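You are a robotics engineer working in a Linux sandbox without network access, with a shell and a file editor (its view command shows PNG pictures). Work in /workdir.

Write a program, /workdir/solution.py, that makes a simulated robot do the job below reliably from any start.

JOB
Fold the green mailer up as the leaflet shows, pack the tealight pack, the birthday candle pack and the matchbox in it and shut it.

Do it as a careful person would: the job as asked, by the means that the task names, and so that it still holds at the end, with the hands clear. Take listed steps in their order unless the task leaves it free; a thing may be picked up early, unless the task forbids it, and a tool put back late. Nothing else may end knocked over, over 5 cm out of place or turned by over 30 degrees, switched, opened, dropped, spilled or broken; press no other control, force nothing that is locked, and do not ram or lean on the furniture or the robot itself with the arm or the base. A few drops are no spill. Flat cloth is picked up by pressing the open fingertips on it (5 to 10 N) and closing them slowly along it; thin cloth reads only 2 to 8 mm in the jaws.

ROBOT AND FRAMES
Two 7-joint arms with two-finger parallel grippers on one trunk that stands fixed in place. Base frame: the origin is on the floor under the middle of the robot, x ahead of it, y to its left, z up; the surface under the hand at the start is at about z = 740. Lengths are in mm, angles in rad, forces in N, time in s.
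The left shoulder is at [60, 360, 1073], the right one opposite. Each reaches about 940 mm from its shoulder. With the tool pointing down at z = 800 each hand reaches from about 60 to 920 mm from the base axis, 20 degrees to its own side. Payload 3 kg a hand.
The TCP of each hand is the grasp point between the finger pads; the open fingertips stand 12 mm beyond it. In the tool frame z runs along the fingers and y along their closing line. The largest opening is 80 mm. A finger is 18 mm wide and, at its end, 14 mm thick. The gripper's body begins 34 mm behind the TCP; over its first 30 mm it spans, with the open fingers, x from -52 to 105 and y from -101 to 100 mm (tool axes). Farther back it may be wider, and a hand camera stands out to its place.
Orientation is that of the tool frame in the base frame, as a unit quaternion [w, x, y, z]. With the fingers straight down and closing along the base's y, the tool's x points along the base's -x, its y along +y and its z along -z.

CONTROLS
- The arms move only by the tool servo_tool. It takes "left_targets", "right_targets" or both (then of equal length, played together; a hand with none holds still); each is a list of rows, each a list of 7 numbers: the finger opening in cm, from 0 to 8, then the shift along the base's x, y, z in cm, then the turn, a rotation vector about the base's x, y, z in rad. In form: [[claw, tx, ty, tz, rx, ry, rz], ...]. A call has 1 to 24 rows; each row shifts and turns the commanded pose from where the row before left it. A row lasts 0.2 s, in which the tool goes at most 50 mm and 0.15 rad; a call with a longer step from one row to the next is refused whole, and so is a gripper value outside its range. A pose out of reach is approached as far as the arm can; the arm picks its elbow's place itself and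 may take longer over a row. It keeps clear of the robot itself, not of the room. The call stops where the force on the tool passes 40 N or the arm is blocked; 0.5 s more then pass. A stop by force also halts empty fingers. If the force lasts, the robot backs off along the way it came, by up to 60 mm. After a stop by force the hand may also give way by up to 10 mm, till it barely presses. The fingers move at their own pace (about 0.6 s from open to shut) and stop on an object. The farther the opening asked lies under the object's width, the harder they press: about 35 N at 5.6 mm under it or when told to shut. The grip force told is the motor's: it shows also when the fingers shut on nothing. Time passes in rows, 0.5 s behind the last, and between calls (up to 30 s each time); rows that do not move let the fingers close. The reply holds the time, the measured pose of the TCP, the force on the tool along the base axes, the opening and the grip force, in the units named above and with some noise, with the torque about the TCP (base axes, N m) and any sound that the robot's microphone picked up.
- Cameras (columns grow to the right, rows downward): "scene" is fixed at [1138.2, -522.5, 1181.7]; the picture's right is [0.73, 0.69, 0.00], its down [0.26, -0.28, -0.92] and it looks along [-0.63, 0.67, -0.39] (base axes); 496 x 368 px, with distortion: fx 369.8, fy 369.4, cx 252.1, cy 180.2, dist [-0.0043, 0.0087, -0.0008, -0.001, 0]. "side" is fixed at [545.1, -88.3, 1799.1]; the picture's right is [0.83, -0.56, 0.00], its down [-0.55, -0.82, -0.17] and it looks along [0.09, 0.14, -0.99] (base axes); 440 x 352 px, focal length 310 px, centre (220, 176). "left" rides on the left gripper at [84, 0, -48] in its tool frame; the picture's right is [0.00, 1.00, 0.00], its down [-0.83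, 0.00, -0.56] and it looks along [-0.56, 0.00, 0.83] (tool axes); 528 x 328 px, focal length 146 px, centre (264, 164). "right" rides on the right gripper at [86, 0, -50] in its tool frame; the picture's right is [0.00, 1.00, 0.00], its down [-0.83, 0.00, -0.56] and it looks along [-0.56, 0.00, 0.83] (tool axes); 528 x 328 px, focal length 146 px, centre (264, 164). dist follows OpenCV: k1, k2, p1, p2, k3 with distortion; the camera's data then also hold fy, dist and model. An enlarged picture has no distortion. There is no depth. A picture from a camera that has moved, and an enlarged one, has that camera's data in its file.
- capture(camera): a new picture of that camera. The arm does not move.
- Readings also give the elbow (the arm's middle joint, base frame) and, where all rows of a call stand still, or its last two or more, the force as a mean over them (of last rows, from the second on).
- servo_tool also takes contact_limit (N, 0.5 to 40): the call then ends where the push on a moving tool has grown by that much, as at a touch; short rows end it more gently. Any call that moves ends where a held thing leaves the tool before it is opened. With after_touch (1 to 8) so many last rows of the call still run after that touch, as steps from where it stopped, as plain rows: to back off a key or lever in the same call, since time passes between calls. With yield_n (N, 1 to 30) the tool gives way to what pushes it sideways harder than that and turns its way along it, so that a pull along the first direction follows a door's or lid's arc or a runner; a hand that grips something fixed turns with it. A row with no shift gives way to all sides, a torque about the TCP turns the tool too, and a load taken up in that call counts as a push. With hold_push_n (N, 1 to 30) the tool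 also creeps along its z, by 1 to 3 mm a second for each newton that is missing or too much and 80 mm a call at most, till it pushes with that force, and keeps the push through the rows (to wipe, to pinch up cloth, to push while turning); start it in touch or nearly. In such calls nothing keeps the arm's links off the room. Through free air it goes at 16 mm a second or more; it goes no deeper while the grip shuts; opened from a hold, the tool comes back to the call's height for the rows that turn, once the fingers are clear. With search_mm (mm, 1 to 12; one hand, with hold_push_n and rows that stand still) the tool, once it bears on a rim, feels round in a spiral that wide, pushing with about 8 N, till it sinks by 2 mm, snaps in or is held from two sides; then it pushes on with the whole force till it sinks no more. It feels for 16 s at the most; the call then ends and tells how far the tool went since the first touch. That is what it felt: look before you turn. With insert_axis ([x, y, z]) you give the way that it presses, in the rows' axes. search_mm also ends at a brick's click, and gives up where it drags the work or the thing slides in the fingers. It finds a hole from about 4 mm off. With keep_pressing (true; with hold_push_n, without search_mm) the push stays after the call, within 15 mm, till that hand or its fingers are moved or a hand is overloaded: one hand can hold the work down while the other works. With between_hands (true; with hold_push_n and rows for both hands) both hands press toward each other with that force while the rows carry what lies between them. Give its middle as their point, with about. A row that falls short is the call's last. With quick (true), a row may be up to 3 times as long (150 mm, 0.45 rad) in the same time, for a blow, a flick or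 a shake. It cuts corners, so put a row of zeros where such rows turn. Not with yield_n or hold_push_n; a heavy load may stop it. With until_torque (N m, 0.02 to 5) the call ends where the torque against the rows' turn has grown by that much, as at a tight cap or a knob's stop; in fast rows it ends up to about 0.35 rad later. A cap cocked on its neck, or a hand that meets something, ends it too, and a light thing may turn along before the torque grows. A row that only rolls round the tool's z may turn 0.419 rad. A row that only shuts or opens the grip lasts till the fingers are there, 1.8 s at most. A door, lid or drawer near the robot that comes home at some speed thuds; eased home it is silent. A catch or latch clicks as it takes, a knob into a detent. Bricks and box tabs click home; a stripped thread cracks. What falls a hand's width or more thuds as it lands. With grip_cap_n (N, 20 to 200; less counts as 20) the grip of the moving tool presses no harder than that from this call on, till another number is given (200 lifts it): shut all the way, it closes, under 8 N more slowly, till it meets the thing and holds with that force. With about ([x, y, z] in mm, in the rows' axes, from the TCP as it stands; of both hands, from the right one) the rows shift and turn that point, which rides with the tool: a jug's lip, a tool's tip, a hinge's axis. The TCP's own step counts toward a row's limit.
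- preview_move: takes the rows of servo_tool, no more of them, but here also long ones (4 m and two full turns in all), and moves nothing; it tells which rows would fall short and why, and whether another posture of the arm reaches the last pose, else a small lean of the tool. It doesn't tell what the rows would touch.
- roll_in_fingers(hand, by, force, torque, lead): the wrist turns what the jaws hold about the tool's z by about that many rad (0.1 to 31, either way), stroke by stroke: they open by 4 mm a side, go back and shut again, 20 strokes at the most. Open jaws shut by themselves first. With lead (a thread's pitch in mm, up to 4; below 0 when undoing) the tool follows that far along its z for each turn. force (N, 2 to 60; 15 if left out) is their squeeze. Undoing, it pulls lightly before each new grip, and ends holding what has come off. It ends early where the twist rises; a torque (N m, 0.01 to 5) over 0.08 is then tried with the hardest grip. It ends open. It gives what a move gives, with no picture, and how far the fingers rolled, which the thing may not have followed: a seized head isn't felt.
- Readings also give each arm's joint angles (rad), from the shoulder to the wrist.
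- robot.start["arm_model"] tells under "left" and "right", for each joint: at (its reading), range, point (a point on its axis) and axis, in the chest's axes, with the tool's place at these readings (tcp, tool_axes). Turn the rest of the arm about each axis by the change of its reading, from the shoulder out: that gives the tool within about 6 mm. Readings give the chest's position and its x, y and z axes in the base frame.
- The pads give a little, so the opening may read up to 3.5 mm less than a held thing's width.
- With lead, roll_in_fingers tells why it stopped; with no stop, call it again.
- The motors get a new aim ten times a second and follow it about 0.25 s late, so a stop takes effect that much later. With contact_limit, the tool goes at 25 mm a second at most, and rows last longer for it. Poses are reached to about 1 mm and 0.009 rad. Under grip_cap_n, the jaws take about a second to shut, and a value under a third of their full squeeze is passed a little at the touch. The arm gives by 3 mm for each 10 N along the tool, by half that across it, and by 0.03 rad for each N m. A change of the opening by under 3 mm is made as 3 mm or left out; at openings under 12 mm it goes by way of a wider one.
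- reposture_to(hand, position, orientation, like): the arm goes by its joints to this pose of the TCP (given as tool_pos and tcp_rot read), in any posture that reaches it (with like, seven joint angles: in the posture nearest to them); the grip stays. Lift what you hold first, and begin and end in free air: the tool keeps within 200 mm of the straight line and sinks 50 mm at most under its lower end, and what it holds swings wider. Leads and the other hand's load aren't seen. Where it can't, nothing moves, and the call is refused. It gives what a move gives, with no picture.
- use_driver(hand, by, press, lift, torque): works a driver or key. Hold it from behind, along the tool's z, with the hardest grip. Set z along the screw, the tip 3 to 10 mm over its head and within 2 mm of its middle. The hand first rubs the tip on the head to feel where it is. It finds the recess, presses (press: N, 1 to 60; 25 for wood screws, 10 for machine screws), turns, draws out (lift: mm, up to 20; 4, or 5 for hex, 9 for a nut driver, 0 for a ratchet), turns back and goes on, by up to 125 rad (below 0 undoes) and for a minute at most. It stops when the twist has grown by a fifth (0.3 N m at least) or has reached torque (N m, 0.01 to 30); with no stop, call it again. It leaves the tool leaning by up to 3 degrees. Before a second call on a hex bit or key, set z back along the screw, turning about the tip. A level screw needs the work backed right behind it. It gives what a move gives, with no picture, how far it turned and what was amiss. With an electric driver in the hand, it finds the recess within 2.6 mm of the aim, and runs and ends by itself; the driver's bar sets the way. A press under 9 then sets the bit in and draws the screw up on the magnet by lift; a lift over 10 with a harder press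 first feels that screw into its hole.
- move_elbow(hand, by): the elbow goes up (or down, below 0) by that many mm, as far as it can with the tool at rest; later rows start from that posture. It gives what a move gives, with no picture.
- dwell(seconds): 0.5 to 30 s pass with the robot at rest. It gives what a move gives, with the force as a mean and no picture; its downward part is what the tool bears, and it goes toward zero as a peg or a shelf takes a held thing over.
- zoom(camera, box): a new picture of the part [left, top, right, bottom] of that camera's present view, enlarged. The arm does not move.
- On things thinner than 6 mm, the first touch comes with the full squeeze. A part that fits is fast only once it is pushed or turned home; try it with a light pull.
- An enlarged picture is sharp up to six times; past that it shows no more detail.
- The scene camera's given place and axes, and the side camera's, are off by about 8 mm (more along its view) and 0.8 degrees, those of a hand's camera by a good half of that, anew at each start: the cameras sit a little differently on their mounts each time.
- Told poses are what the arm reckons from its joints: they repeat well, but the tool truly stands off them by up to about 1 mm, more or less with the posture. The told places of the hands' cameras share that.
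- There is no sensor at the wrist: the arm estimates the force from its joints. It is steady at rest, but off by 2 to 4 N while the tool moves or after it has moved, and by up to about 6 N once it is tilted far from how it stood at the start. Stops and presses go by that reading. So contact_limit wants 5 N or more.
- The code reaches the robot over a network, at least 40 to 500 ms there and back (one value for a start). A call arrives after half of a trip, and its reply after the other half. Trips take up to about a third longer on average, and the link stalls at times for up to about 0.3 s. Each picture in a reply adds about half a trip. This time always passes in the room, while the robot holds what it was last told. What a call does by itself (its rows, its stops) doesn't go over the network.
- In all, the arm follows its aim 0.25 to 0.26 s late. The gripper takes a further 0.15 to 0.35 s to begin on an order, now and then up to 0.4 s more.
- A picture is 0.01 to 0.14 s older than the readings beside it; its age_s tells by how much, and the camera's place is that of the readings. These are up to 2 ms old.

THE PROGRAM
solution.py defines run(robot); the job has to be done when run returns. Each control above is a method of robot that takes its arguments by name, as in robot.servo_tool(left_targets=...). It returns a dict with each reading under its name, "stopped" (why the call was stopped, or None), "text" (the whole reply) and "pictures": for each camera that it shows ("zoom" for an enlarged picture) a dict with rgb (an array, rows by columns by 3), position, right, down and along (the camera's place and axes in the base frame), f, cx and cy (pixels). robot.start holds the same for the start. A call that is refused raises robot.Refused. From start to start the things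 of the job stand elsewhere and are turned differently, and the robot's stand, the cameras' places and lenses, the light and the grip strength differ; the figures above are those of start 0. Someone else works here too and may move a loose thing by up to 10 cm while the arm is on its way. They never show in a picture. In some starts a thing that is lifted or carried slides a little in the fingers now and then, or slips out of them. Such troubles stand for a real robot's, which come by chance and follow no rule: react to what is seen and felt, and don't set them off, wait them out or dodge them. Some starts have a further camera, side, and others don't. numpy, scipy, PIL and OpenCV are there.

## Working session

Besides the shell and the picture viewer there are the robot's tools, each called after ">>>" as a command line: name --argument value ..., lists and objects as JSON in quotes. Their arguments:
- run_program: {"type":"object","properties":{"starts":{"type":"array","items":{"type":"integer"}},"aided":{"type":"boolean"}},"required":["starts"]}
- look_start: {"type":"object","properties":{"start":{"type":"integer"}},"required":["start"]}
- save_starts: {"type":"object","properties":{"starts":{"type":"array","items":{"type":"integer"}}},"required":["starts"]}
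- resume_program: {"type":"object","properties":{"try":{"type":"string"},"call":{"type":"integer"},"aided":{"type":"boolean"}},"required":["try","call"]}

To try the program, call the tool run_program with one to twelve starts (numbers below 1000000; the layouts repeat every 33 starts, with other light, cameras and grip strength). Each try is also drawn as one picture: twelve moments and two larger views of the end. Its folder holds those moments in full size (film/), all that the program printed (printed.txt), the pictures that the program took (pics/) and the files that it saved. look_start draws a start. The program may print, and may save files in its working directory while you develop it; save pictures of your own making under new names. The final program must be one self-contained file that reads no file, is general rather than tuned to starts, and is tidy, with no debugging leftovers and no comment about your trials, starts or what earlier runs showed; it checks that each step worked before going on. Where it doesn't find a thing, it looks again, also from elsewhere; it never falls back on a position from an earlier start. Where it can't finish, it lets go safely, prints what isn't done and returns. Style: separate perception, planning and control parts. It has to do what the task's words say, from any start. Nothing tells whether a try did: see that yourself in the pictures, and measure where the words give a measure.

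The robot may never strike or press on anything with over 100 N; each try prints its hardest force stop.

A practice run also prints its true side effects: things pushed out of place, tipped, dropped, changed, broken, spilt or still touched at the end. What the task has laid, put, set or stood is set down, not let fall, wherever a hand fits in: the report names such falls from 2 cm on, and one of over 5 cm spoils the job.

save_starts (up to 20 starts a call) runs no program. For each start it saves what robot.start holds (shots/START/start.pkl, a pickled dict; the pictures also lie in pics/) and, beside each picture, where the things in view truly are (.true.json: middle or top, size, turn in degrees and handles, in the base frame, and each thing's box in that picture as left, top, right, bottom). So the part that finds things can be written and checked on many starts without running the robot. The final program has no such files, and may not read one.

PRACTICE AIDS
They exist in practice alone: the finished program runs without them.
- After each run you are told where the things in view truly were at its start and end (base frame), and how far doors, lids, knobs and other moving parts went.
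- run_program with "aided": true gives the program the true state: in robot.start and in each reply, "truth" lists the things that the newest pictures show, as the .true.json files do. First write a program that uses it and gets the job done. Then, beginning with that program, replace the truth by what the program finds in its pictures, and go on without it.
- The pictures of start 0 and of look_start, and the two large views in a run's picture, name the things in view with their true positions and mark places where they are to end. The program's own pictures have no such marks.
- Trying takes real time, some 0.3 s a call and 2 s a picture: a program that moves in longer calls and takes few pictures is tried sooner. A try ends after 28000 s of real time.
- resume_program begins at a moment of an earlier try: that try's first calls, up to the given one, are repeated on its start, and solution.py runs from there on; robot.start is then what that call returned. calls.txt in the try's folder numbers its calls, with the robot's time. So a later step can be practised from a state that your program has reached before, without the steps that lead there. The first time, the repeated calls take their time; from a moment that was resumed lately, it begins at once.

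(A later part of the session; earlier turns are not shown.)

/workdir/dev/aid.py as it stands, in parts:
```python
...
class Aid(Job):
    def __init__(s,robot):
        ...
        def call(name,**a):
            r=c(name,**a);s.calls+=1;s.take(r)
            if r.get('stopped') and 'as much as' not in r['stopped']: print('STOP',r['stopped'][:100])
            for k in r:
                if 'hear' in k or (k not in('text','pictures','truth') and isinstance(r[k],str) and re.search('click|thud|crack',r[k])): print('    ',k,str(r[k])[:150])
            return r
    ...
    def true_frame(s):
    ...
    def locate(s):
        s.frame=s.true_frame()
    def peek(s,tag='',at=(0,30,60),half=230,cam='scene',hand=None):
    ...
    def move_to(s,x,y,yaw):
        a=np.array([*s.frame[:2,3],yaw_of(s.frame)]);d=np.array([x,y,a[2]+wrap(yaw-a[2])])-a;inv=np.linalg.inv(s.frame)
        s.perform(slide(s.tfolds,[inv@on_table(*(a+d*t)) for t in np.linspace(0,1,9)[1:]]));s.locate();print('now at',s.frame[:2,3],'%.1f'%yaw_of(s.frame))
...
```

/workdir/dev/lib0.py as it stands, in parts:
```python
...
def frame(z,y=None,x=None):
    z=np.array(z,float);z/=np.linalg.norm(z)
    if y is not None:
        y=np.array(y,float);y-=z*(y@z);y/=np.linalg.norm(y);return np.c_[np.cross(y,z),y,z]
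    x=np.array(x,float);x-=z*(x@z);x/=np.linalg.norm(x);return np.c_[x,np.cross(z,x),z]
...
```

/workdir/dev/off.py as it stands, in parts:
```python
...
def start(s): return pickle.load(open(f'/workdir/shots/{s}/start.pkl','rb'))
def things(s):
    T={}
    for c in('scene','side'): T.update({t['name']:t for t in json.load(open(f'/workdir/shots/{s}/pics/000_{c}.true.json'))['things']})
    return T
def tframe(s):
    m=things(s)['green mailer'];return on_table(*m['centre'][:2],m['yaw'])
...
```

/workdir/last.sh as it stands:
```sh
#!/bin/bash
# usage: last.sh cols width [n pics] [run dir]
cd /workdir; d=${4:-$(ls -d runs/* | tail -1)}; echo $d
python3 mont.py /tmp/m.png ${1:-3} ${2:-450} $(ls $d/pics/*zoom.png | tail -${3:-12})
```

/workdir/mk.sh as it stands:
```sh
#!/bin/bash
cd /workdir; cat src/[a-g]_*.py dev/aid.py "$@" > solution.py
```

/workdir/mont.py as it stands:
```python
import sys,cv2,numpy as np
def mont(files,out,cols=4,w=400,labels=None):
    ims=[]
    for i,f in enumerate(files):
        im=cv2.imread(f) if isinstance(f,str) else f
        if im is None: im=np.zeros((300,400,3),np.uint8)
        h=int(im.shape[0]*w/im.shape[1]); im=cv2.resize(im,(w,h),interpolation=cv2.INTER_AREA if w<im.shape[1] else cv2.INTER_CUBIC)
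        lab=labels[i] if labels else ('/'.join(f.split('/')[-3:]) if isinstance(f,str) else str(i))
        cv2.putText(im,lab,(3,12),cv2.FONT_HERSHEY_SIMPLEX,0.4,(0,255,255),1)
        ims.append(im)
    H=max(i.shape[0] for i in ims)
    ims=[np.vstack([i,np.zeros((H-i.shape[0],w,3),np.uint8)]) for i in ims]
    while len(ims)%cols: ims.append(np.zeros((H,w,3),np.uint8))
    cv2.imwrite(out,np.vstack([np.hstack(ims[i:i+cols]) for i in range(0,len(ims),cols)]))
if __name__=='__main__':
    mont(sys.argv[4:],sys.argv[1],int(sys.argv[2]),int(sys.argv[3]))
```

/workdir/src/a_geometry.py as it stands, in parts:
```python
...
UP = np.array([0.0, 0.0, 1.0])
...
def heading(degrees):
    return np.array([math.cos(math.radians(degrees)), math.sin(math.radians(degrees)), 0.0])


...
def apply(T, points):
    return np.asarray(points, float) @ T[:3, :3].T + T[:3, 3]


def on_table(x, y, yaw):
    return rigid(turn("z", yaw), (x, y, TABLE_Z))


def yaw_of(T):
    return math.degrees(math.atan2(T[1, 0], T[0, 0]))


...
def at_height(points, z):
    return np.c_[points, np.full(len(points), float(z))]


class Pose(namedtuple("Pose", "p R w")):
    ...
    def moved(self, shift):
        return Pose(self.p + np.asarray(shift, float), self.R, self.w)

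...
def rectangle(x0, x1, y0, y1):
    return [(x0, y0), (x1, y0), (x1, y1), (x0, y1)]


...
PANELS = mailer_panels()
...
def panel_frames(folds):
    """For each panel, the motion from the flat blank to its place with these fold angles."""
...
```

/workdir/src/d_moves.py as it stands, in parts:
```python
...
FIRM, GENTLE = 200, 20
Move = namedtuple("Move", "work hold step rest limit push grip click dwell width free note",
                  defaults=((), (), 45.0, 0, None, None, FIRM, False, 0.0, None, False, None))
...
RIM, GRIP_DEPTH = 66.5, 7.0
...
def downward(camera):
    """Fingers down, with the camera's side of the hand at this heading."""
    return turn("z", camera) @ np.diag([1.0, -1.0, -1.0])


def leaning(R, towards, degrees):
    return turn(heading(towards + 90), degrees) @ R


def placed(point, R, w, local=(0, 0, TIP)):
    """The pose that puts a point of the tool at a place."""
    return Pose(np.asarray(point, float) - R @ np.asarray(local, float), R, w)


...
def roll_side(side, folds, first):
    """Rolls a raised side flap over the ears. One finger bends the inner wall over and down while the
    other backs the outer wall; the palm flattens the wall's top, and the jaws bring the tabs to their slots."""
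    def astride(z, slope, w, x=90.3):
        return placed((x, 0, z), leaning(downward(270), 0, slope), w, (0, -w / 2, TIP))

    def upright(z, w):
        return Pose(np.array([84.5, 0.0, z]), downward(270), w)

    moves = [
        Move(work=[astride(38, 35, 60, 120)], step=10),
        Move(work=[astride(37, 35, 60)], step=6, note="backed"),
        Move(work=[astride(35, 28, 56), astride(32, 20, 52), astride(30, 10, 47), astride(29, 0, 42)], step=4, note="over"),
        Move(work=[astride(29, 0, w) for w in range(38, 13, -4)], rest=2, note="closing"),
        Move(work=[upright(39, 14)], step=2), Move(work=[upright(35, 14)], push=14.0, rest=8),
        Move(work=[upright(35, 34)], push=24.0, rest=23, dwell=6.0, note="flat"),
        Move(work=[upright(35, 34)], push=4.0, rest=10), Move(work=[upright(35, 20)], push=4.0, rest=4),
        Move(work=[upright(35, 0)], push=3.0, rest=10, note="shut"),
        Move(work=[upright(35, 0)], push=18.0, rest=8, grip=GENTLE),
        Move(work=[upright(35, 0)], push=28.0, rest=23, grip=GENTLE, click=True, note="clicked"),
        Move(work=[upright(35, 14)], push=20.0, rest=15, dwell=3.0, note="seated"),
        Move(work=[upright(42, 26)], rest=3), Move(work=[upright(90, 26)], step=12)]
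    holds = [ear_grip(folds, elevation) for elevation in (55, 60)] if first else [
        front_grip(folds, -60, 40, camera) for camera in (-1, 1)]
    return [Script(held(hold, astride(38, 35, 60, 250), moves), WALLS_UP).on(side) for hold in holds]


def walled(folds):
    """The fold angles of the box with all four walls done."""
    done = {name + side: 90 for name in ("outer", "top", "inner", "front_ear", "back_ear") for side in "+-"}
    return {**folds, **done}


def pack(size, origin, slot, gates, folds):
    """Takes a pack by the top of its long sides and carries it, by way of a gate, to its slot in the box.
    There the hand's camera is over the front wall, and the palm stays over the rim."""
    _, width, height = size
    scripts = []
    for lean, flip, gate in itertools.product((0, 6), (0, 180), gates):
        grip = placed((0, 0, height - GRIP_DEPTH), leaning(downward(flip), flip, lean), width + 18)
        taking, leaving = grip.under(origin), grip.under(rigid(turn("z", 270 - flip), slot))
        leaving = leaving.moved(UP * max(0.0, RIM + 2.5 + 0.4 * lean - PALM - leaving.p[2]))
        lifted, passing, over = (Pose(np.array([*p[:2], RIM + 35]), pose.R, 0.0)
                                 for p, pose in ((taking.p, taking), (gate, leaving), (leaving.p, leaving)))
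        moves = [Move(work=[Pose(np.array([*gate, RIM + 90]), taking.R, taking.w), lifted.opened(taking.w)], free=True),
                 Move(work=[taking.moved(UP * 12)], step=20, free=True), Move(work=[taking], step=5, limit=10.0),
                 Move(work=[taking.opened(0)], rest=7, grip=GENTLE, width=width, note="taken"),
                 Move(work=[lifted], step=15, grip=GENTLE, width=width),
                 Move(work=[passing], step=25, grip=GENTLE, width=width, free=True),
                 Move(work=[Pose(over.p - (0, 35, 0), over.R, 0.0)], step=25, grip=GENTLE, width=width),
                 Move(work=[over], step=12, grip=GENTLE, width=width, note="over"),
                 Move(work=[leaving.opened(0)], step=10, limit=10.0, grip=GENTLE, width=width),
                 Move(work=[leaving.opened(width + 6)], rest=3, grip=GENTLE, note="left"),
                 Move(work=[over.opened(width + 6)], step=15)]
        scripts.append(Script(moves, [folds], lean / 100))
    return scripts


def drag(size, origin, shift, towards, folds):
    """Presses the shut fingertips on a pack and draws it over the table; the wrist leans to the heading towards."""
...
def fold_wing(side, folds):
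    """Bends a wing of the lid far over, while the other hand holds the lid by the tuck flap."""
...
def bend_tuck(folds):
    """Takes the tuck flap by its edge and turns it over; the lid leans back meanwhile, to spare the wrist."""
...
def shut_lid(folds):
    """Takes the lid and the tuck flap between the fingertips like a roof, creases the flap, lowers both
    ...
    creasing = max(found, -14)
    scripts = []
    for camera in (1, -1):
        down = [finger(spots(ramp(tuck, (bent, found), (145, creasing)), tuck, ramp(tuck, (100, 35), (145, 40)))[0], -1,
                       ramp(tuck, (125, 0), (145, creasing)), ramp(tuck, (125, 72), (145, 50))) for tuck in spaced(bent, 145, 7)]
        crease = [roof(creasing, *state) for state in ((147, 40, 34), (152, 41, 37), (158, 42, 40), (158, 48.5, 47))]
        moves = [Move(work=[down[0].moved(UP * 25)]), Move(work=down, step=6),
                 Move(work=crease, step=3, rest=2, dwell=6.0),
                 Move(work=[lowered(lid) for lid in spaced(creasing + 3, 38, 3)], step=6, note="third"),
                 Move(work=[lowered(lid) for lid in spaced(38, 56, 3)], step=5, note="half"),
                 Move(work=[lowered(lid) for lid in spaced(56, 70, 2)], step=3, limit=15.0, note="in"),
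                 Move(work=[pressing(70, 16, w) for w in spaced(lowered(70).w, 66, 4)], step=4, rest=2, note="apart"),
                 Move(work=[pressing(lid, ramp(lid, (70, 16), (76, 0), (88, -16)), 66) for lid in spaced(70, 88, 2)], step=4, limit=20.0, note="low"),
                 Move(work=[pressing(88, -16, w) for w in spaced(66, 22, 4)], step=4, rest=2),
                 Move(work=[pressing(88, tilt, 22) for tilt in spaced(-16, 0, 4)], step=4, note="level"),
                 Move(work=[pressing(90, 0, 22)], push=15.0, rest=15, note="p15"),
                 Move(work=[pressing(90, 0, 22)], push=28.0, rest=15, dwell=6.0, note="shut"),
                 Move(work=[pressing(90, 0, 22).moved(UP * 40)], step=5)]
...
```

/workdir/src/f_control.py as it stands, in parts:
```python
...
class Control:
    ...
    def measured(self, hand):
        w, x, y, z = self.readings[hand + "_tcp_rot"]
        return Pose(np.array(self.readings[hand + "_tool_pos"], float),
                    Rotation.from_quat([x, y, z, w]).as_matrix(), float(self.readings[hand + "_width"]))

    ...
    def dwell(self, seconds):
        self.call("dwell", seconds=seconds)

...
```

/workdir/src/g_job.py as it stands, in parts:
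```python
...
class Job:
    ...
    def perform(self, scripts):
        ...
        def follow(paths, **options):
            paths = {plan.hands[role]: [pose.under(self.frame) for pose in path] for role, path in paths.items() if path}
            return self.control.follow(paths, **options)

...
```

>>> resume_program --try "068_start8" --call 581 --aided true

```text
start 8: the program ran to its end; ended at 1112 s after 44 calls; force stops 0; side effects: none; picture: runs/074_start8/film.png
truly, at the start (base frame, mm): green mailer middle [536.0, 137.0, 741.0], turned -71.0 degrees; tealight pack middle [744.0, -168.0, 749.0], turned 167.0 degrees; green mailer inside top [540.0, 139.0, 743.0], turned -71.0 degrees; birthday candle pack middle [743.0, -15.0, 748.0], turned 124.0 degrees; matchbox middle [812.0, 34.0, 748.0], turned 137.0 degrees; green mailer left back ear middle [586.0, 272.0, 741.0], turned to 0.0 degrees (shut 90.0, open 0.0); green mailer left wall top middle [486.0, 286.0, 741.0], turned to 0.0 degrees (shut 90.0, open 0.0); green mailer left outer wall middle [498.0, 252.0, 741.0], turned to -0.0 degrees (shut 90.0, open 0.0); green mailer left inner wall middle [475.0, 319.0, 741.0], turned to 0.0 degrees (shut 90.0, open 0.0); green mailer left lid wing middle [676.0, 292.0, 741.0], turned to 0.0 degrees (shut 90.0, open 0.0); green mailer back wall middle [623.0, 167.0, 741.0], turned to -0.0 degrees (shut 90.0, open 0.0); green mailer right inner wall middle [598.0, -45.0, 741.0], turned to 0.0 degrees (shut 90.0, open 0.0); green mailer left front ear middle [415.0, 214.0, 741.0], turned to -0.0 degrees (shut 90.0, open 0.0); green mailer right wall top middle [587.0, -11.0, 741.0], turned to 0.0 degrees (shut 90.0, open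 0.0); green mailer lid middle [708.0, 196.0, 741.0], turned to -0.0 degrees (shut 90.0, open 0.0); green mailer right outer wall middle [575.0, 23.0, 741.0], turned to -0.0 degrees (shut 90.0, open 0.0)
truly, at the end (base frame, mm): green mailer middle [511.0, 125.0, 741.0], turned -84.0 degrees; tealight pack middle [509.0, 99.0, 752.0], turned -174.0 degrees; green mailer inside top [515.0, 126.0, 743.0], turned -84.0 degrees; birthday candle pack middle [501.0, 146.0, 751.0], turned -170.0 degrees; matchbox middle [507.0, 99.0, 770.0], turned -174.0 degrees; green mailer lid middle [514.0, 126.0, 823.0], turned to 72.4 degrees (shut 90.0, open 0.0); green mailer tuck flap middle [457.0, 119.0, 810.0], turned to 102.5 degrees (shut 90.0, open 0.0); green mailer left wall top middle [502.0, 210.0, 807.0], turned to 87.8 degrees (shut 90.0, open 0.0); green mailer right wall top middle [521.0, 41.0, 807.0], turned to 84.8 degrees (shut 90.0, open 0.0); green mailer left lid wing middle [498.0, 202.0, 800.0], turned to 88.7 degrees (shut 90.0, open 0.0); green mailer right lid wing middle [515.0, 49.0, 800.0], turned to 90.3 degrees (shut 90.0, open 0.0); green mailer front wall middle [452.0, 119.0, 774.0], turned to 89.6 degrees (shut 90.0, open 0.0); green mailer back wall middle [569.0, 132.0, 774.0], turned to 91.2 degrees (shut 90.0, open 0.0); green mailer left inner wall middle [502.0, 206.0, 775.0], turned to 91.5 degrees (shut 90.0, open 0.0); green mailer right inner wall middle [520.0, 45.0, 775.0], turned to 94.6 degrees (shut 90.0, open 0.0); green mailer left outer wall middle [501.0, 213.0, 774.0], turned to 89.6 degrees (shut 90.0, open 0.0)
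truly, parts that move: green mailer left back ear turns from 90 (shut) to 0 (open) degrees: 0 at the start, 0 to 0 on the way, 0 at the end; green mailer left wall top turns from 90 (shut) to 0 (open) degrees: 0 at the start, 0 to 88 on the way, 87.8 at the end; green mailer left outer wall turns from 90 (shut) to 0 (open) degrees: -0 at the start, -0 to 89.6 on the way, 89.6 at the end; green mailer left inner wall turns from 90 (shut) to 0 (open) degrees: 0 at the start, 0 to 91.5 on the way, 91.5 at the end; green mailer left lid wing turns from 90 (shut) to 0 (open) degrees: 0 at the start, 0 to 88.9 on the way, 88.7 at the end; green mailer back wall turns from 90 (shut) to 0 (open) degrees: -0 at the start, -0 to 91.2 on the way, 91.2 at the end; green mailer right inner wall turns from 90 (shut) to 0 (open) degrees: 0 at the start, 0 to 94.6 on the way, 94.6 at the end; green mailer left front ear turns from 90 (shut) to 0 (open) degrees: -0 at the start, -0 to -0 on the way, -0 at the end
#5 start | tuck=68 lid=-21 wing+=90 wing-=88 top+=85 | box [-0.4 -0.   1. ] -0 0 | l[-1.2  1.4 -0.2] r[-1.1 -0.4  0.2] w 50.5 59.6
plan (0, {'work': 'left', 'hold': 'right'}, 1.05) 0.4s
#14 third | tuck=141 lid=33 wing+=90 wing-=88 top+=85 | box [ 1.1 -4.2  1. ] 1 0 | l[-2.2 -1.7  8.7] r[-2.2 -1.4  0.6] w 35.6 59.6
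#17 half | tuck=127 lid=51 wing+=90 wing-=88 top+=85 | box [ 0.9 -6.2  1. ] -0 0 | l[-0.8  2.   1.6] r[-2.3 -1.5  0.5] w 45.9 59.6
#20 in | tuck=123 lid=66 wing+=90 wing-=89 top+=85 | box [ 1.8 -7.3  1. ] -0 0 | l[-0.8  1.8  2.8] r[-2.  -1.6  0.5] w 49.4 59.6
#23 apart | tuck=105 lid=64 wing+=90 wing-=88 top+=85 | box [  1.4 -11.3   1. ] -0 0 | l[3.  1.1 2.6] r[-1.8 -1.5  0.6] w 66.4 59.6
#26 low | tuck=96 lid=83 wing+=90 wing-=89 top+=85 | box [  2.1 -13.4   1. ] -0 0 | l[-0.2 -0.3  5.3] r[-2.4 -1.4  0.7] w 65.8 59.6
#30 level | tuck=95 lid=84 wing+=90 wing-=89 top+=85 | box [  2.1 -13.4   1. ] -0 0 | l[-0.8  0.4 15.1] r[-2.1 -1.5 -0.1] w 22.0 59.6
#33 p15 | tuck=95 lid=84 wing+=90 wing-=89 top+=85 | box [  2.1 -13.4   1. ] -0 0 | l[-1.   0.8 14. ] r[-2.1 -1.5  0. ] w 21.8 59.6
#37 shut | tuck=94 lid=85 wing+=90 wing-=89 top+=85 | box [  2.1 -13.4   1. ] -0 0 | l[-3.2  0.5 26.8] r[-2.1 -1.5  0. ] w 22.0 59.6
#41 shut | tuck=102 lid=72 wing+=90 wing-=89 top+=85 | box [  1.  -14.3   1. ] -0 0 | l[-3.3  0.3 -3. ] r[-1.8 -0.7  0. ] w 21.8 59.6
#44 later | tuck=102 lid=72 wing+=90 wing-=89 top+=85 | box [  1.  -14.3   1. ] -0 0 | l[-3.8 -0.1 -2.7] r[-1.9 -1.1  0.1] w 21.8 59.6
```

```bash
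cd /workdir; ./last.sh 3 520 6
```

```text
runs/074_start8
```

View /tmp/m.png

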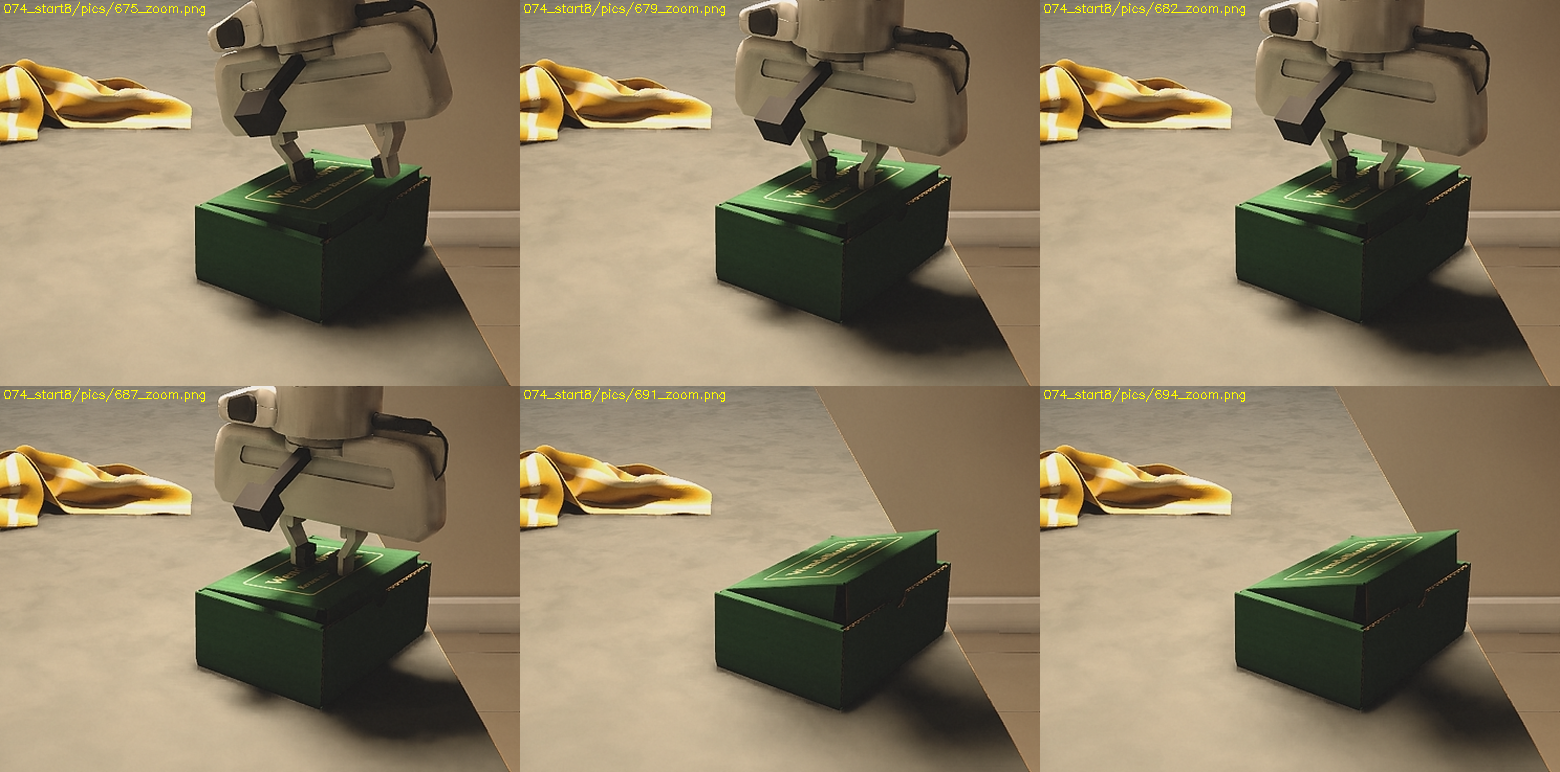

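```bash
cd /workdir; for f in dev/x2.py dev/x3.py dev/x4.py dev/x5.py dev/x6.py; do echo "# $f"; cat $f; done
```

```text
# dev/x2.py
def pad_face(point, push, camera, slope, w):
    R = leaning(downward(push + 90 * camera), push + 180, slope)
    return placed(point, R, w, (0, -camera * w / 2, TIP))
def main(j):
    c=j.control;j.locate()
    def go(P,**k): c.follow({'left':[p.mirrored().under(j.frame) for p in P]},**k)
    def f(gap,z,slope,w): return pad_face((72+gap,264,z),180,1,slope,w)
    for (z0,slope,feed,w,st) in ((.5,3,1,70,2),(.5,3,.4,70,2),(0,3.5,.4,70,2),(.5,3,.4,80,2),(1,4.5,.4,70,2),(.5,3,0.1,70,2)):
        go([f(12,20,slope,w)],rest=2);j.locate()
        go([f(8,5,slope,w)],step=8);go([f(8,z0,slope,w),f(3,z0,slope,w)],step=2.5,rest=2)
        F0=c.force('left');z=c.measured('left').p[2]-c.aim['left'].p[2]
        go([f(-1,z0,slope,w),f(-1-6*feed,6,slope+2,w),f(-1-6*feed-2,16,slope+5,w)],step=st)
        j.locate();print((z0,slope,feed,w,st),'tuck z',j.T['tuck flap']['centre'][2],{k:v for k,v in j.tfolds.items() if v},'yaw %.1f'%yaw_of(j.frame),F0,'%.1f'%z,c.force('left'),c.readings['left_width'])
    go([f(12,40,0,80)],rest=2)
    c.picture('left',[20,100,200,220]);c.picture('left',[330,100,510,220])
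# dev/x3.py
def main(j):
    j.locate();j.perform(fold_back('-'));j.peek('back done');j.control.dwell(30);j.peek('waited')
    for wall,side in(('back','+'),('front','+'),('back','-'),('front','-')):
        j.locate();j.perform(fold_ear(wall,side,j.tfolds));j.peek('ear done')
# dev/x4.py
def main(j):
    j.handview=True
    j.locate();j.tfolds.setdefault('front',81);j.perform(raise_side('+',j.tfolds));j.peek('raised')
    j.locate();j.perform(roll_side('+',j.tfolds,True));j.peek('done')
# dev/x5.py
def main(j):
    j.locate();c=j.control;h='left'
    def show(t):
        c.picture(h);print(t,apply(np.linalg.inv(j.frame),c.measured(h).p),{k:j.tfolds.get(k) for k in('outer-','top-','inner-')},j.frame[:3,:3].T@c.force(h),c.readings[h+'_width'],c.readings[h+'_finger_force'])
    c.caps[h]=20
    for w,n,rest,g in((0,3,8,200),(0,4,6,20),(0,18,8,20),(0,28,23,20),(0,28,23,20),(14,20,20,20)):
        c.grip=g;c.press(h,w,n,rest);show((w,n,g))
    P=c.aim[h]
    c.follow({h:[P.moved(UP*5).opened(24)]},rest=3);show('open')
    c.follow({h:[P.moved(UP*60).opened(24)]},step=10);j.peek('up')
# dev/x6.py
def main(j):
    j.locate();c=j.control;c.aim['left']=c.aim['left'].moved(-UP*0)
    flap=Flap(160,0,0,62,1);W=flap.lift(95)[1].work
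    for i,P in enumerate(W[:15]):
        c.follow({'right':[P.under(j.frame)]},step=3.5)
        c.picture('right');print(i,apply(np.linalg.inv(j.frame),c.measured('right').p)-P.p,P.p,{k:j.tfolds.get(k) for k in('outer+','top+','inner+')},j.T['green mailer']['tilt'],j.frame[:3,:3].T@c.force('right'),j.frame[:3,:3].T@c.force('left'))
```

```bash
cd /workdir; python3 - <<'E'
s=open('src/d_moves.py').read()
s=s.replace('''        grip = placed((0, 0, height - GRIP_DEPTH), leaning(downward(flip), flip, lean), width + 18)
''','''        grip = placed(heading(flip) * 6 + UP * (height - GRIP_DEPTH), leaning(downward(flip), flip, lean), width + 18)
''')
s=s.replace(', note="third")',')').replace(', note="half")',')').replace(', note="taken")',')').replace(', note="over"),\n                 Move(work=[leaving','),\n                 Move(work=[leaving').replace('grip=GENTLE, note="left")','grip=GENTLE)')
open('src/d_moves.py','w').write(s)
E
cat > dev/x7.py <<'E'
SIZES={'tealight pack':(82,42,19),'birthday candle pack':(95,40,17),'matchbox':(53,36,16)}
def item(j,n):
    j.locate();t=j.T[n];return np.linalg.inv(j.frame)@on_table(*t['centre'][:2],t['yaw'])
def main(j):
    j.locate();c=j.control;j.tfolds.update(front=89,back=90);j.peek('start')
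    j.move_to(520,150,-45)
    for n,slot in(('birthday candle pack',(-24,3,3)),('tealight pack',(24,3,3)),('matchbox',(24,-2,22))):
        o=item(j,n)
        if n=='matchbox':
            sh=j.frame[:3,:3].T@np.array([-40,-70,0.]);j.perform(drag(SIZES[n],o,sh,-yaw_of(j.frame)+215,walled(j.tfolds)));o=item(j,n)
        j.perform(pack(SIZES[n],o,slot,[(190,-40),(230,-60)],walled(j.tfolds)))
        o=item(j,n);print(n,o[:3,3],'%.0f'%yaw_of(o))
    j.move_to(530,130,-85);j.peek('moved')
    for side in '+-': j.locate();j.perform(fold_wing(side,j.tfolds));j.peek('wing')
    j.locate();j.perform(bend_tuck(j.tfolds));j.peek('tuck');j.locate()
    for n in SIZES: o=item(j,n);print(n,o[:3,3],'%.0f'%yaw_of(o))
    j.perform(shut_lid(j.tfolds));j.peek('shut');c.dwell(20);j.peek('later')
E
./mk.sh dev/x7.py
```

```text
(no output)
```

>>> resume_program --try "064_start8" --call 371 --aided true

```text
start 8: the program ran to its end; ended at 783 s after 53 calls; force stops 0; side effects: order lights is still touched; picture: runs/075_start8/film.png
truly, at the start (base frame, mm): green mailer middle [536.0, 137.0, 741.0], turned -71.0 degrees; tealight pack middle [744.0, -168.0, 749.0], turned 167.0 degrees; green mailer inside top [540.0, 139.0, 743.0], turned -71.0 degrees; birthday candle pack middle [743.0, -15.0, 748.0], turned 124.0 degrees; matchbox middle [812.0, 34.0, 748.0], turned 137.0 degrees; green mailer left back ear middle [586.0, 272.0, 741.0], turned to 0.0 degrees (shut 90.0, open 0.0); green mailer left wall top middle [486.0, 286.0, 741.0], turned to 0.0 degrees (shut 90.0, open 0.0); green mailer left outer wall middle [498.0, 252.0, 741.0], turned to -0.0 degrees (shut 90.0, open 0.0); green mailer left inner wall middle [475.0, 319.0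, 741.0], turned to 0.0 degrees (shut 90.0, open 0.0); green mailer left lid wing middle [676.0, 292.0, 741.0], turned to 0.0 degrees (shut 90.0, open 0.0); green mailer back wall middle [623.0, 167.0, 741.0], turned to -0.0 degrees (shut 90.0, open 0.0); green mailer right inner wall middle [598.0, -45.0, 741.0], turned to 0.0 degrees (shut 90.0, open 0.0); green mailer left front ear middle [415.0, 214.0, 741.0], turned to -0.0 degrees (shut 90.0, open 0.0); green mailer right wall top middle [587.0, -11.0, 741.0], turned to 0.0 degrees (shut 90.0, open 0.0); green mailer lid middle [708.0, 196.0, 741.0], turned to -0.0 degrees (shut 90.0, open 0.0); green mailer right outer wall middle [575.0, 23.0, 741.0], turned to -0.0 degrees (shut 90.0, open 0.0)
truly, at the end (base frame, mm): green mailer middle [521.0, 155.0, 741.0], turned -47.0 degrees; tealight pack middle [771.0, -212.0, 749.0], turned 166.0 degrees; green mailer inside top [524.0, 157.0, 743.0], turned -47.0 degrees; birthday candle pack middle [505.0, 170.0, 751.0], turned -134.0 degrees; matchbox middle [812.0, 34.0, 748.0], turned 137.0 degrees; green mailer right front ear middle [555.0, 70.0, 773.0], turned to 89.5 degrees (shut 90.0, open 0.0); green mailer right outer wall middle [582.0, 90.0, 774.0], turned to 89.6 degrees (shut 90.0, open 0.0); green mailer right wall top middle [579.0, 92.0, 807.0], turned to 85.0 degrees (shut 90.0, open 0.0); green mailer right inner wall middle [577.0, 95.0, 775.0], turned to 94.3 degrees (shut 90.0, open 0.0); green mailer right lid wing middle [643.0, 130.0, 863.0], turned to 1.2 degrees (shut 90.0, open 0.0); yellow tea towel middle [1018.0, 18.0, 761.0], its own corners [[1027.0, 142.0, 741.0], [1056.0, 46.0, 741.0], [1118.0, -10.0, 741.0], [855.0, -65.0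, 741.0]], 24% lying open; green mailer front wall middle [478.0, 114.0, 774.0], turned to 89.8 degrees (shut 90.0, open 0.0); green mailer back wall middle [565.0, 195.0, 774.0], turned to 89.1 degrees (shut 90.0, open 0.0); green mailer lid middle [574.0, 204.0, 863.0], turned to -11.9 degrees (shut 90.0, open 0.0); green mailer tuck flap middle [590.0, 219.0, 946.0], turned to -4.2 degrees (shut 90.0, open 0.0)
truly, parts that move: green mailer left back ear turns from 90 (shut) to 0 (open) degrees: 0 at the start, 0 to 0 on the way, 0 at the end; green mailer left wall top turns from 90 (shut) to 0 (open) degrees: 0 at the start, 0 to 88 on the way, 88 at the end; green mailer left outer wall turns from 90 (shut) to 0 (open) degrees: -0 at the start, -0 to 89.6 on the way, 89.6 at the end; green mailer left inner wall turns from 90 (shut) to 0 (open) degrees: 0 at the start, 0 to 91.4 on the way, 91.4 at the end; green mailer left lid wing turns from 90 (shut) to 0 (open) degrees: 0 at the start, 0 to 81.7 on the way, 78 at the end; green mailer back wall turns from 90 (shut) to 0 (open) degrees: -0 at the start, -0 to 89.1 on the way, 89.1 at the end; green mailer right inner wall turns from 90 (shut) to 0 (open) degrees: 0 at the start, 0 to 94.3 on the way, 94.3 at the end; green mailer left front ear turns from 90 (shut) to 0 (open) degrees: -0 at the start, -0 to -0 on the way, -0 at the end
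#5 start | tuck=-4 wing-=82 lid=-12 wing+=1 top+=85 | box [0.3 0.  1. ] -0 0 | l[-1.   1.3 -0.4] r[-0.1 -0.5  0.9] w 30.4 30.0
plan (0, {'work': 'right', 'hold': 'left'}, 1.05) 0.1s
#15 slid | tuck=-4? wing-=82? lid=-12 wing+=1? top+=85 | box [-82.6 -59.1   2. ] 35 0 | l[-0.3 -0.2 -1.5] r[ 1.3 -0.6  0.8] w 30.4 2.9
now at [520.2 150.5] -44.5
plan (0, {'work': 'left', 'hold': 'right'}, 1.04) 0.2s
birthday candle pack [-22.2  -1.2   0. ] -87
plan (0, {'work': 'right', 'hold': 'left'}, 1.05) 0.1s
FAILURE the hand met something
#53 failed | tuck=-4 wing-=78? lid=-12 wing+=1 top+=85 | box [-0.3  0.2  1. ] -0 0 | l[0.3 1.  0.4] r[0.  1.6 1.1] w 45.9 59.8
```

```bash
cd /workdir; python3 - <<'E'
s=open('src/d_moves.py').read()
s=s.replace("heading(flip) * 6 + UP","heading(flip) * (slot[1] + 12) + UP")
open('src/d_moves.py','w').write(s)
s=open('dev/x7.py').read()
s=s.replace('''        j.perform(pack(SIZES[n],o,slot,[(190,-40),(230,-60)],walled(j.tfolds)))
''','''        for tries in range(2):
            sc=pack(SIZES[n],o,slot,[(190,-40),(230,-60)],walled(j.tfolds));p0=np.array(j.T[n]['centre'])
            def after(plan,move):
                k=[m is move for m in plan.script.moves].index(True)
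                if k<2:
                    j.true_frame();d=np.linalg.norm(np.array(j.T[n]['centre'])-p0);print(k,'moved',d,c.measured(plan.hands['work']).p-p0)
                    if d>3:
                        c.follow({plan.hands['work']:[c.aim[plan.hands['work']].moved(UP*80)]});raise KeyError
            j.after=after
            try: j.perform(sc);break
            except KeyError: o=item(j,n)
            finally: del j.after
''').replace("(24,-2,22)","(24,-4,22)")
open('dev/x7.py','w').write(s)
E
./mk.sh dev/x7.py
```

```text
(no output)
```

>>> resume_program --try "064_start8" --call 371 --aided true

```text
start 8: the program ran to its end; ended at 1095 s after 236 calls; force stops 0; side effects: none; picture: runs/076_start8/film.png
truly, at the start (base frame, mm): green mailer middle [536.0, 137.0, 741.0], turned -71.0 degrees; tealight pack middle [744.0, -168.0, 749.0], turned 167.0 degrees; green mailer inside top [540.0, 139.0, 743.0], turned -71.0 degrees; birthday candle pack middle [743.0, -15.0, 748.0], turned 124.0 degrees; matchbox middle [812.0, 34.0, 748.0], turned 137.0 degrees; green mailer left back ear middle [586.0, 272.0, 741.0], turned to 0.0 degrees (shut 90.0, open 0.0); green mailer left wall top middle [486.0, 286.0, 741.0], turned to 0.0 degrees (shut 90.0, open 0.0); green mailer left outer wall middle [498.0, 252.0, 741.0], turned to -0.0 degrees (shut 90.0, open 0.0); green mailer left inner wall middle [475.0, 319.0, 741.0], turned to 0.0 degrees (shut 90.0, open 0.0); green mailer left lid wing middle [676.0, 292.0, 741.0], turned to 0.0 degrees (shut 90.0, open 0.0); green mailer back wall middle [623.0, 167.0, 741.0], turned to -0.0 degrees (shut 90.0, open 0.0); green mailer right inner wall middle [598.0, -45.0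, 741.0], turned to 0.0 degrees (shut 90.0, open 0.0); green mailer left front ear middle [415.0, 214.0, 741.0], turned to -0.0 degrees (shut 90.0, open 0.0); green mailer right wall top middle [587.0, -11.0, 741.0], turned to 0.0 degrees (shut 90.0, open 0.0); green mailer lid middle [708.0, 196.0, 741.0], turned to -0.0 degrees (shut 90.0, open 0.0); green mailer right outer wall middle [575.0, 23.0, 741.0], turned to -0.0 degrees (shut 90.0, open 0.0)
truly, at the end (base frame, mm): green mailer middle [513.0, 130.0, 741.0], turned -85.0 degrees; tealight pack middle [523.0, 105.0, 752.0], turned -176.0 degrees; green mailer inside top [517.0, 130.0, 743.0], turned -85.0 degrees; green mailer lid middle [513.0, 130.0, 804.0], turned to 91.2 degrees (shut 90.0, open 0.0); green mailer right wall top middle [520.0, 45.0, 807.0], turned to 84.9 degrees (shut 90.0, open 0.0); green mailer left wall top middle [505.0, 215.0, 807.0], turned to 87.8 degrees (shut 90.0, open 0.0); green mailer left lid wing middle [507.0, 207.0, 780.0], turned to 89.1 degrees (shut 90.0, open 0.0); green mailer tuck flap middle [458.0, 125.0, 773.0], turned to 90.4 degrees (shut 90.0, open 0.0); green mailer right lid wing middle [520.0, 53.0, 780.0], turned to 89.1 degrees (shut 90.0, open 0.0); green mailer front wall middle [454.0, 125.0, 774.0], turned to 89.4 degrees (shut 90.0, open 0.0); green mailer back wall middle [571.0, 135.0, 774.0], turned to 91.1 degrees (shut 90.0, open 0.0); green mailer right inner wall middle [520.0, 49.0, 775.0], turned to 94.5 degrees (shut 90.0, open 0.0); green mailer left outer wall middle [505.0, 218.0, 774.0], turned to 89.6 degrees (shut 90.0, open 0.0); green mailer right outer wall middle [520.0, 42.0, 774.0], turned to 89.6 degrees (shut 90.0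, open 0.0)
truly, parts that move: green mailer left back ear turns from 90 (shut) to 0 (open) degrees: 0 at the start, 0 to 0 on the way, 0 at the end; green mailer left wall top turns from 90 (shut) to 0 (open) degrees: 0 at the start, 0 to 88 on the way, 87.8 at the end; green mailer left outer wall turns from 90 (shut) to 0 (open) degrees: -0 at the start, -0 to 89.6 on the way, 89.6 at the end; green mailer left inner wall turns from 90 (shut) to 0 (open) degrees: 0 at the start, 0 to 91.5 on the way, 91.5 at the end; green mailer left lid wing turns from 90 (shut) to 0 (open) degrees: 0 at the start, 0 to 151.8 on the way, 89.1 at the end; green mailer back wall turns from 90 (shut) to 0 (open) degrees: -0 at the start, -0 to 91.2 on the way, 91.1 at the end; green mailer right inner wall turns from 90 (shut) to 0 (open) degrees: 0 at the start, 0 to 94.5 on the way, 94.5 at the end; green mailer left front ear turns from 90 (shut) to 0 (open) degrees: -0 at the start, -0 to -0 on the way, -0 at the end
 -7.1  2. ] -40 0 | l[ 1.8 -0.6 -2.2] r[-0.3  0.3 -0.5] w 45.9 2.8
now at [529.6 130.2] -84.9
#131 moved | tuck=-4 wing-=82 lid=-12 wing+=1 top+=85 | box [0.3 0.4 1. ] -0 0 | l[-1.4  1.  -1.3] r[-1.2 -0.8 -0.7] w 45.9 39.8
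plan (0, {'work': 'right', 'hold': 'left'}, 1.03) 0.2s
#145 pushed | tuck=-3 wing-=82 lid=-13 wing+=151 top+=85 | box [ 0.1 -1.6  1. ] -0 0 | l[-1.7 -0.2  2.4] r[ 0.5 -0.8  1.4] w 2.8 0.0
#151 wing | tuck=-4 wing-=82 lid=-12 wing+=89 top+=85 | box [ 0.1 -1.6  1. ] -0 0 | l[-1.4  1.1 -1.4] r[-3.6 -0.1  1.2] w 59.9 0.0
plan (0, {'work': 'left', 'hold': 'right'}, 1.03) 0.2s
#166 pushed | tuck=-4 wing-=152 lid=-12 wing+=89 top+=85 | box [-0.1 -0.2  1. ] -0 0 | l[ 0.4 -1.3  0.8] r[-0.6 -0.7  2.7] w 0.0 2.8
#172 wing | tuck=-4 wing-=88 lid=-12 wing+=89 top+=85 | box [-0.1 -0.2  1. ] -0 0 | l[ 0.8 -0.5  0. ] r[-1.6 -1.2 -1.9] w 0.0 59.6
plan (0, {'work': 'left', 'hold': 'right'}, 1.04) 0.1s
#186 turned | tuck=119 wing-=88 lid=-36 wing+=89 top+=85 | box [-1.  -0.1  5. ] 0 3 | l[-0.1  4.   6.6] r[0.1 0.3 1.6] w 2.9 59.6
#192 tuck | tuck=68 wing-=88 lid=-19 wing+=89 top+=85 | box [-2.1 -2.   1. ] 0 0 | l[-0.2 -0.3 -0.1] r[-0.3  0.7  1.6] w 50.4 59.6
tealight pack [24.3  3.7  0. ] -90
birthday candle pack [-25.   2.   0.] -90
matchbox [24.7 -3.3  0. ] -90
plan (0, {'work': 'left', 'hold': 'right'}, 1.05) 0.3s
STOP stopped in row 6 (left hand): the held thing left the tool; the commanded pose is now the measured o
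#212 in | tuck=129 wing-=88 lid=63 wing+=89 top+=85 | box [  1.7 -14.4   1. ] -0 0 | l[ 1.1 -0.4  5.1] r[0.  0.  0.4] w 49.6 59.6
#215 apart | tuck=112 wing-=88 lid=62 wing+=89 top+=85 | box [  1.4 -17.4   1. ] -0 0 | l[0.8 1.9 3. ] r[0.1 0.1 0.2] w 66.4 59.6
#218 low | tuck=97 wing-=89 lid=82 wing+=89 top+=85 | box [  1.4 -17.4   1. ] -0 0 | l[-2.8 -0.4  5.4] r[ 0.4 -0.3  0.3] w 65.8 59.6
#222 level | tuck=92 wing-=89 lid=88 wing+=89 top+=85 | box [  0.8 -13.3   1. ] -0 0 | l[0.2 2.2 0.2] r[ 0.4 -0.8  0.5] w 22.1 59.6
#225 p15 | tuck=91 wing-=89 lid=92 wing+=89 top+=85 | box [  0.8 -13.3   1. ] -0 0 | l[-3.2 -2.1 15. ] r[ 0.4 -0.6  0.5] w 22.0 59.6
#229 shut | tuck=91 wing-=89 lid=92 wing+=89 top+=85 | box [  0.8 -13.3   1. ] -0 0 | l[-6.  -5.8 29.2] r[ 0.6 -0.3  0.4] w 21.4 59.6
#233 shut | tuck=90 wing-=89 lid=91 wing+=89 top+=85 | box [  0.8 -13.3   1. ] -0 0 | l[1.3 1.2 0. ] r[-0.1  0.4  0.4] w 22.1 59.6
#236 later | tuck=90 wing-=89 lid=91 wing+=89 top+=85 | box [  0.8 -13.3   1. ] -0 0 | l[ 1.   1.2 -0.1] r[0.  0.5 0.5] w 22.1 59.6
```

```bash
cd /workdir; head -40 runs/076_start8/printed.txt | cut -c1-170; ./last.sh 2 520 2
```

```text
#5 start | tuck=-4 wing-=82 lid=-12 wing+=1 top+=85 | box [0.3 0.  1. ] -0 0 | l[-1.   1.3 -0.4] r[-0.1 -0.5  0.9] w 30.4 30.0
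plan (0, {'work': 'right', 'hold': 'left'}, 1.05) 0.1s
#15 slid | tuck=-4? wing-=82? lid=-12 wing+=1? top+=85 | box [-82.8 -60.1   2. ] 35 0 | l[-0.9  1.1  0.9] r[ 0.2 -0.5 -0.3] w 30.4 2.9
now at [519.9 150.4] -45.2
plan (0, {'work': 'left', 'hold': 'right'}, 1.05) 0.2s
0 moved 0.0 [-9.5 12.6 94.4]
1 moved 0.0 [-8.8 12.3 26.6]
birthday candle pack [-24.6   3.2   0. ] -90
plan (0, {'work': 'right', 'hold': 'left'}, 1.05) 0.1s
0 moved 0.0 [-13.8   3.9  93.5]
1 moved 51.10772935672255 [-13.9   3.8  27.4]
plan (0, {'work': 'right', 'hold': 'left'}, 1.06) 0.1s
0 moved 0.0 [-14.8   5.4  92. ]
1 moved 0.0 [-14.5   5.7  27.4]
tealight pack [24.2  4.3  0. ] -91
plan (2, {'work': 'right', 'hold': 'left'}, 1.05) 0.3s
#91 drawn | tuck=-4 wing-=82? lid=-12 wing+=1 top+=85 | box [ 0.2 -0.1  1. ] 0 0 | l[0.6 0.9 0.2] r[-2.8  3.   8.7] w 45.9 0.0
plan (4, {'work': 'right', 'hold': 'left'}, 0.51) 0.5s
0 moved 0.0 [-7.   6.5 93.1]
1 moved 0.0 [-6.5  6.6 25.3]
matchbox [23.5 -3.5  0. ] -90
plan (0, {'work': 'right', 'hold': 'left'}, 1.05) 0.1s
#124 slid | tuck=-4? wing-=82? lid=-12 wing+=1? top+=85 | box [21.4 -7.1  2. ] -40 0 | l[ 1.8 -0.6 -2.2] r[-0.3  0.3 -0.5] w 45.9 2.8
now at [529.6 130.2] -84.9
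#131 moved | tuck=-4 wing-=82 lid=-12 wing+=1 top+=85 | box [0.3 0.4 1. ] -0 0 | l[-1.4  1.  -1.3] r[-1.2 -0.8 -0.7] w 45.9 39.8
plan (0, {'work': 'right', 'hold': 'left'}, 1.03) 0.2s
#145 pushed | tuck=-3 wing-=82 lid=-13 wing+=151 top+=85 | box [ 0.1 -1.6  1. ] -0 0 | l[-1.7 -0.2  2.4] r[ 0.5 -0.8  1.4] w 2.8 0.0
#151 wing | tuck=-4 wing-=82 lid=-12 wing+=89 top+=85 | box [ 0.1 -1.6  1. ] -0 0 | l[-1.4  1.1 -1.4] r[-3.6 -0.1  1.2] w 59.9 0.0
plan (0, {'work': 'left', 'hold': 'right'}, 1.03) 0.2s
#166 pushed | tuck=-4 wing-=152 lid=-12 wing+=89 top+=85 | box [-0.1 -0.2  1. ] -0 0 | l[ 0.4 -1.3  0.8] r[-0.6 -0.7  2.7] w 0.0 2.8
#172 wing | tuck=-4 wing-=88 lid=-12 wing+=89 top+=85 | box [-0.1 -0.2  1. ] -0 0 | l[ 0.8 -0.5  0. ] r[-1.6 -1.2 -1.9] w 0.0 59.6
plan (0, {'work': 'left', 'hold': 'right'}, 1.04) 0.1s
#186 turned | tuck=119 wing-=88 lid=-36 wing+=89 top+=85 | box [-1.  -0.1  5. ] 0 3 | l[-0.1  4.   6.6] r[0.1 0.3 1.6] w 2.9 59.6
#192 tuck | tuck=68 wing-=88 lid=-19 wing+=89 top+=85 | box [-2.1 -2.   1. ] 0 0 | l[-0.2 -0.3 -0.1] r[-0.3  0.7  1.6] w 50.4 59.6
tealight pack [24.3  3.7  0. ] -90
birthday candle pack [-25.   2.   0.] -90
matchbox [24.7 -3.3  0. ] -90
plan (0, {'work': 'left', 'hold': 'right'}, 1.05) 0.3s
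STOP stopped in row 6 (left hand): the held thing left the tool; the commanded pose is now the measured o
#212 in | tuck=129 wing-=88 lid=63 wing+=89 top+=85 | box [  1.7 -14.4   1. ] -0 0 | l[ 1.1 -0.4  5.1] r[0.  0.  0.4] w 49.6 59.6
runs/076_start8
```

View /tmp/m.png

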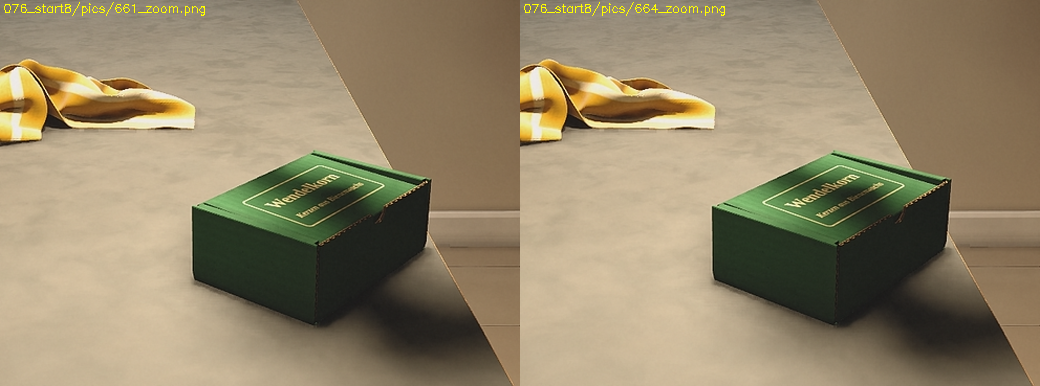

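```bash
cd /workdir; python3 - <<'E'
exec(open('/workdir/dev/off.py').read())
import PIL.Image as I
tiles=[]
for s in range(20):
    st=start(s);T=things(s);F=tframe(s)
    pic=st['pictures']['side'];k=0.25;W,H=330,330
    # rectified top view: image up = +x, left = +y
    gx=1300-np.arange(H)/k;gy=750-np.arange(W)/k;X,Y=np.meshgrid(gx,gy,indexing='ij');P=np.stack([X,Y,0*X+740],-1)
    d=P-np.array(pic['position']);z=d@np.array(pic['along']);u=pic['cx']+pic['f']*(d@np.array(pic['right']))/z;v=pic['cy']+pic['f']*(d@np.array(pic['down']))/z
    im=cv2.remap(np.ascontiguousarray(pic['rgb']),u.astype('f4'),v.astype('f4'),cv2.INTER_LINEAR)
    px=lambda Q:np.c_[(750-np.array(Q)[:,1])*k,(1300-np.array(Q)[:,0])*k].round().astype('i4')
    o=[]
    for n,t in T.items():
        if 'mailer' in n or 'centre' not in t: continue
        G=on_table(*t['centre'][:2],t.get('yaw',0));a,b=t['size'][:2]
        cv2.polylines(im,[px(apply(G,at_height(rectangle(-a/2,a/2,-b/2,b/2),0)))],True,(255,0,0),1)
        if 'leaf' in n or 'stand' in n: L=np.linalg.inv(F)@G;o.append('%s %s %s %.0f'%(n[:12],np.round(t['size']),L[:2,3].round(),yaw_of(L)))
        elif not any(w in n for w in('tealight','candle pack','matchbox')): o.append(n)
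    for nme,Tn in panel_frames({}).items(): cv2.polylines(im,[px(apply(F,at_height(PANELS[nme].outline,0)))],True,(0,255,255),1)
    cv2.circle(im,tuple(px([[580,90]])[0].tolist()),3,(255,0,255),-1)
    cv2.putText(im,str(s),(3,14),0,.5,(255,255,0),2);tiles.append(im);print(s,F[:2,3].round(),'%.0f'%yaw_of(F),o)
I.fromarray(np.vstack([np.hstack(tiles[i*5:i*5+5]) for i in range(4)])).save('/tmp/m.png')
E
```

```text
0 [518. 186.] -23 []
1 [487. 160.] -45 []
2 [551. 177.] 125 []
3 [536. 137.] -42 []
4 [524. 130.] -62 []
5 [ 492. -276.] -43 []
6 [ 420. -220.] -75 []
7 [618. 115.] -6 []
8 [536. 137.] -71 []
9 [520. 238.] -32 []Traceback (most recent call last):
  File "<stdin>", line 15, in <module>
KeyError: 'size'
```

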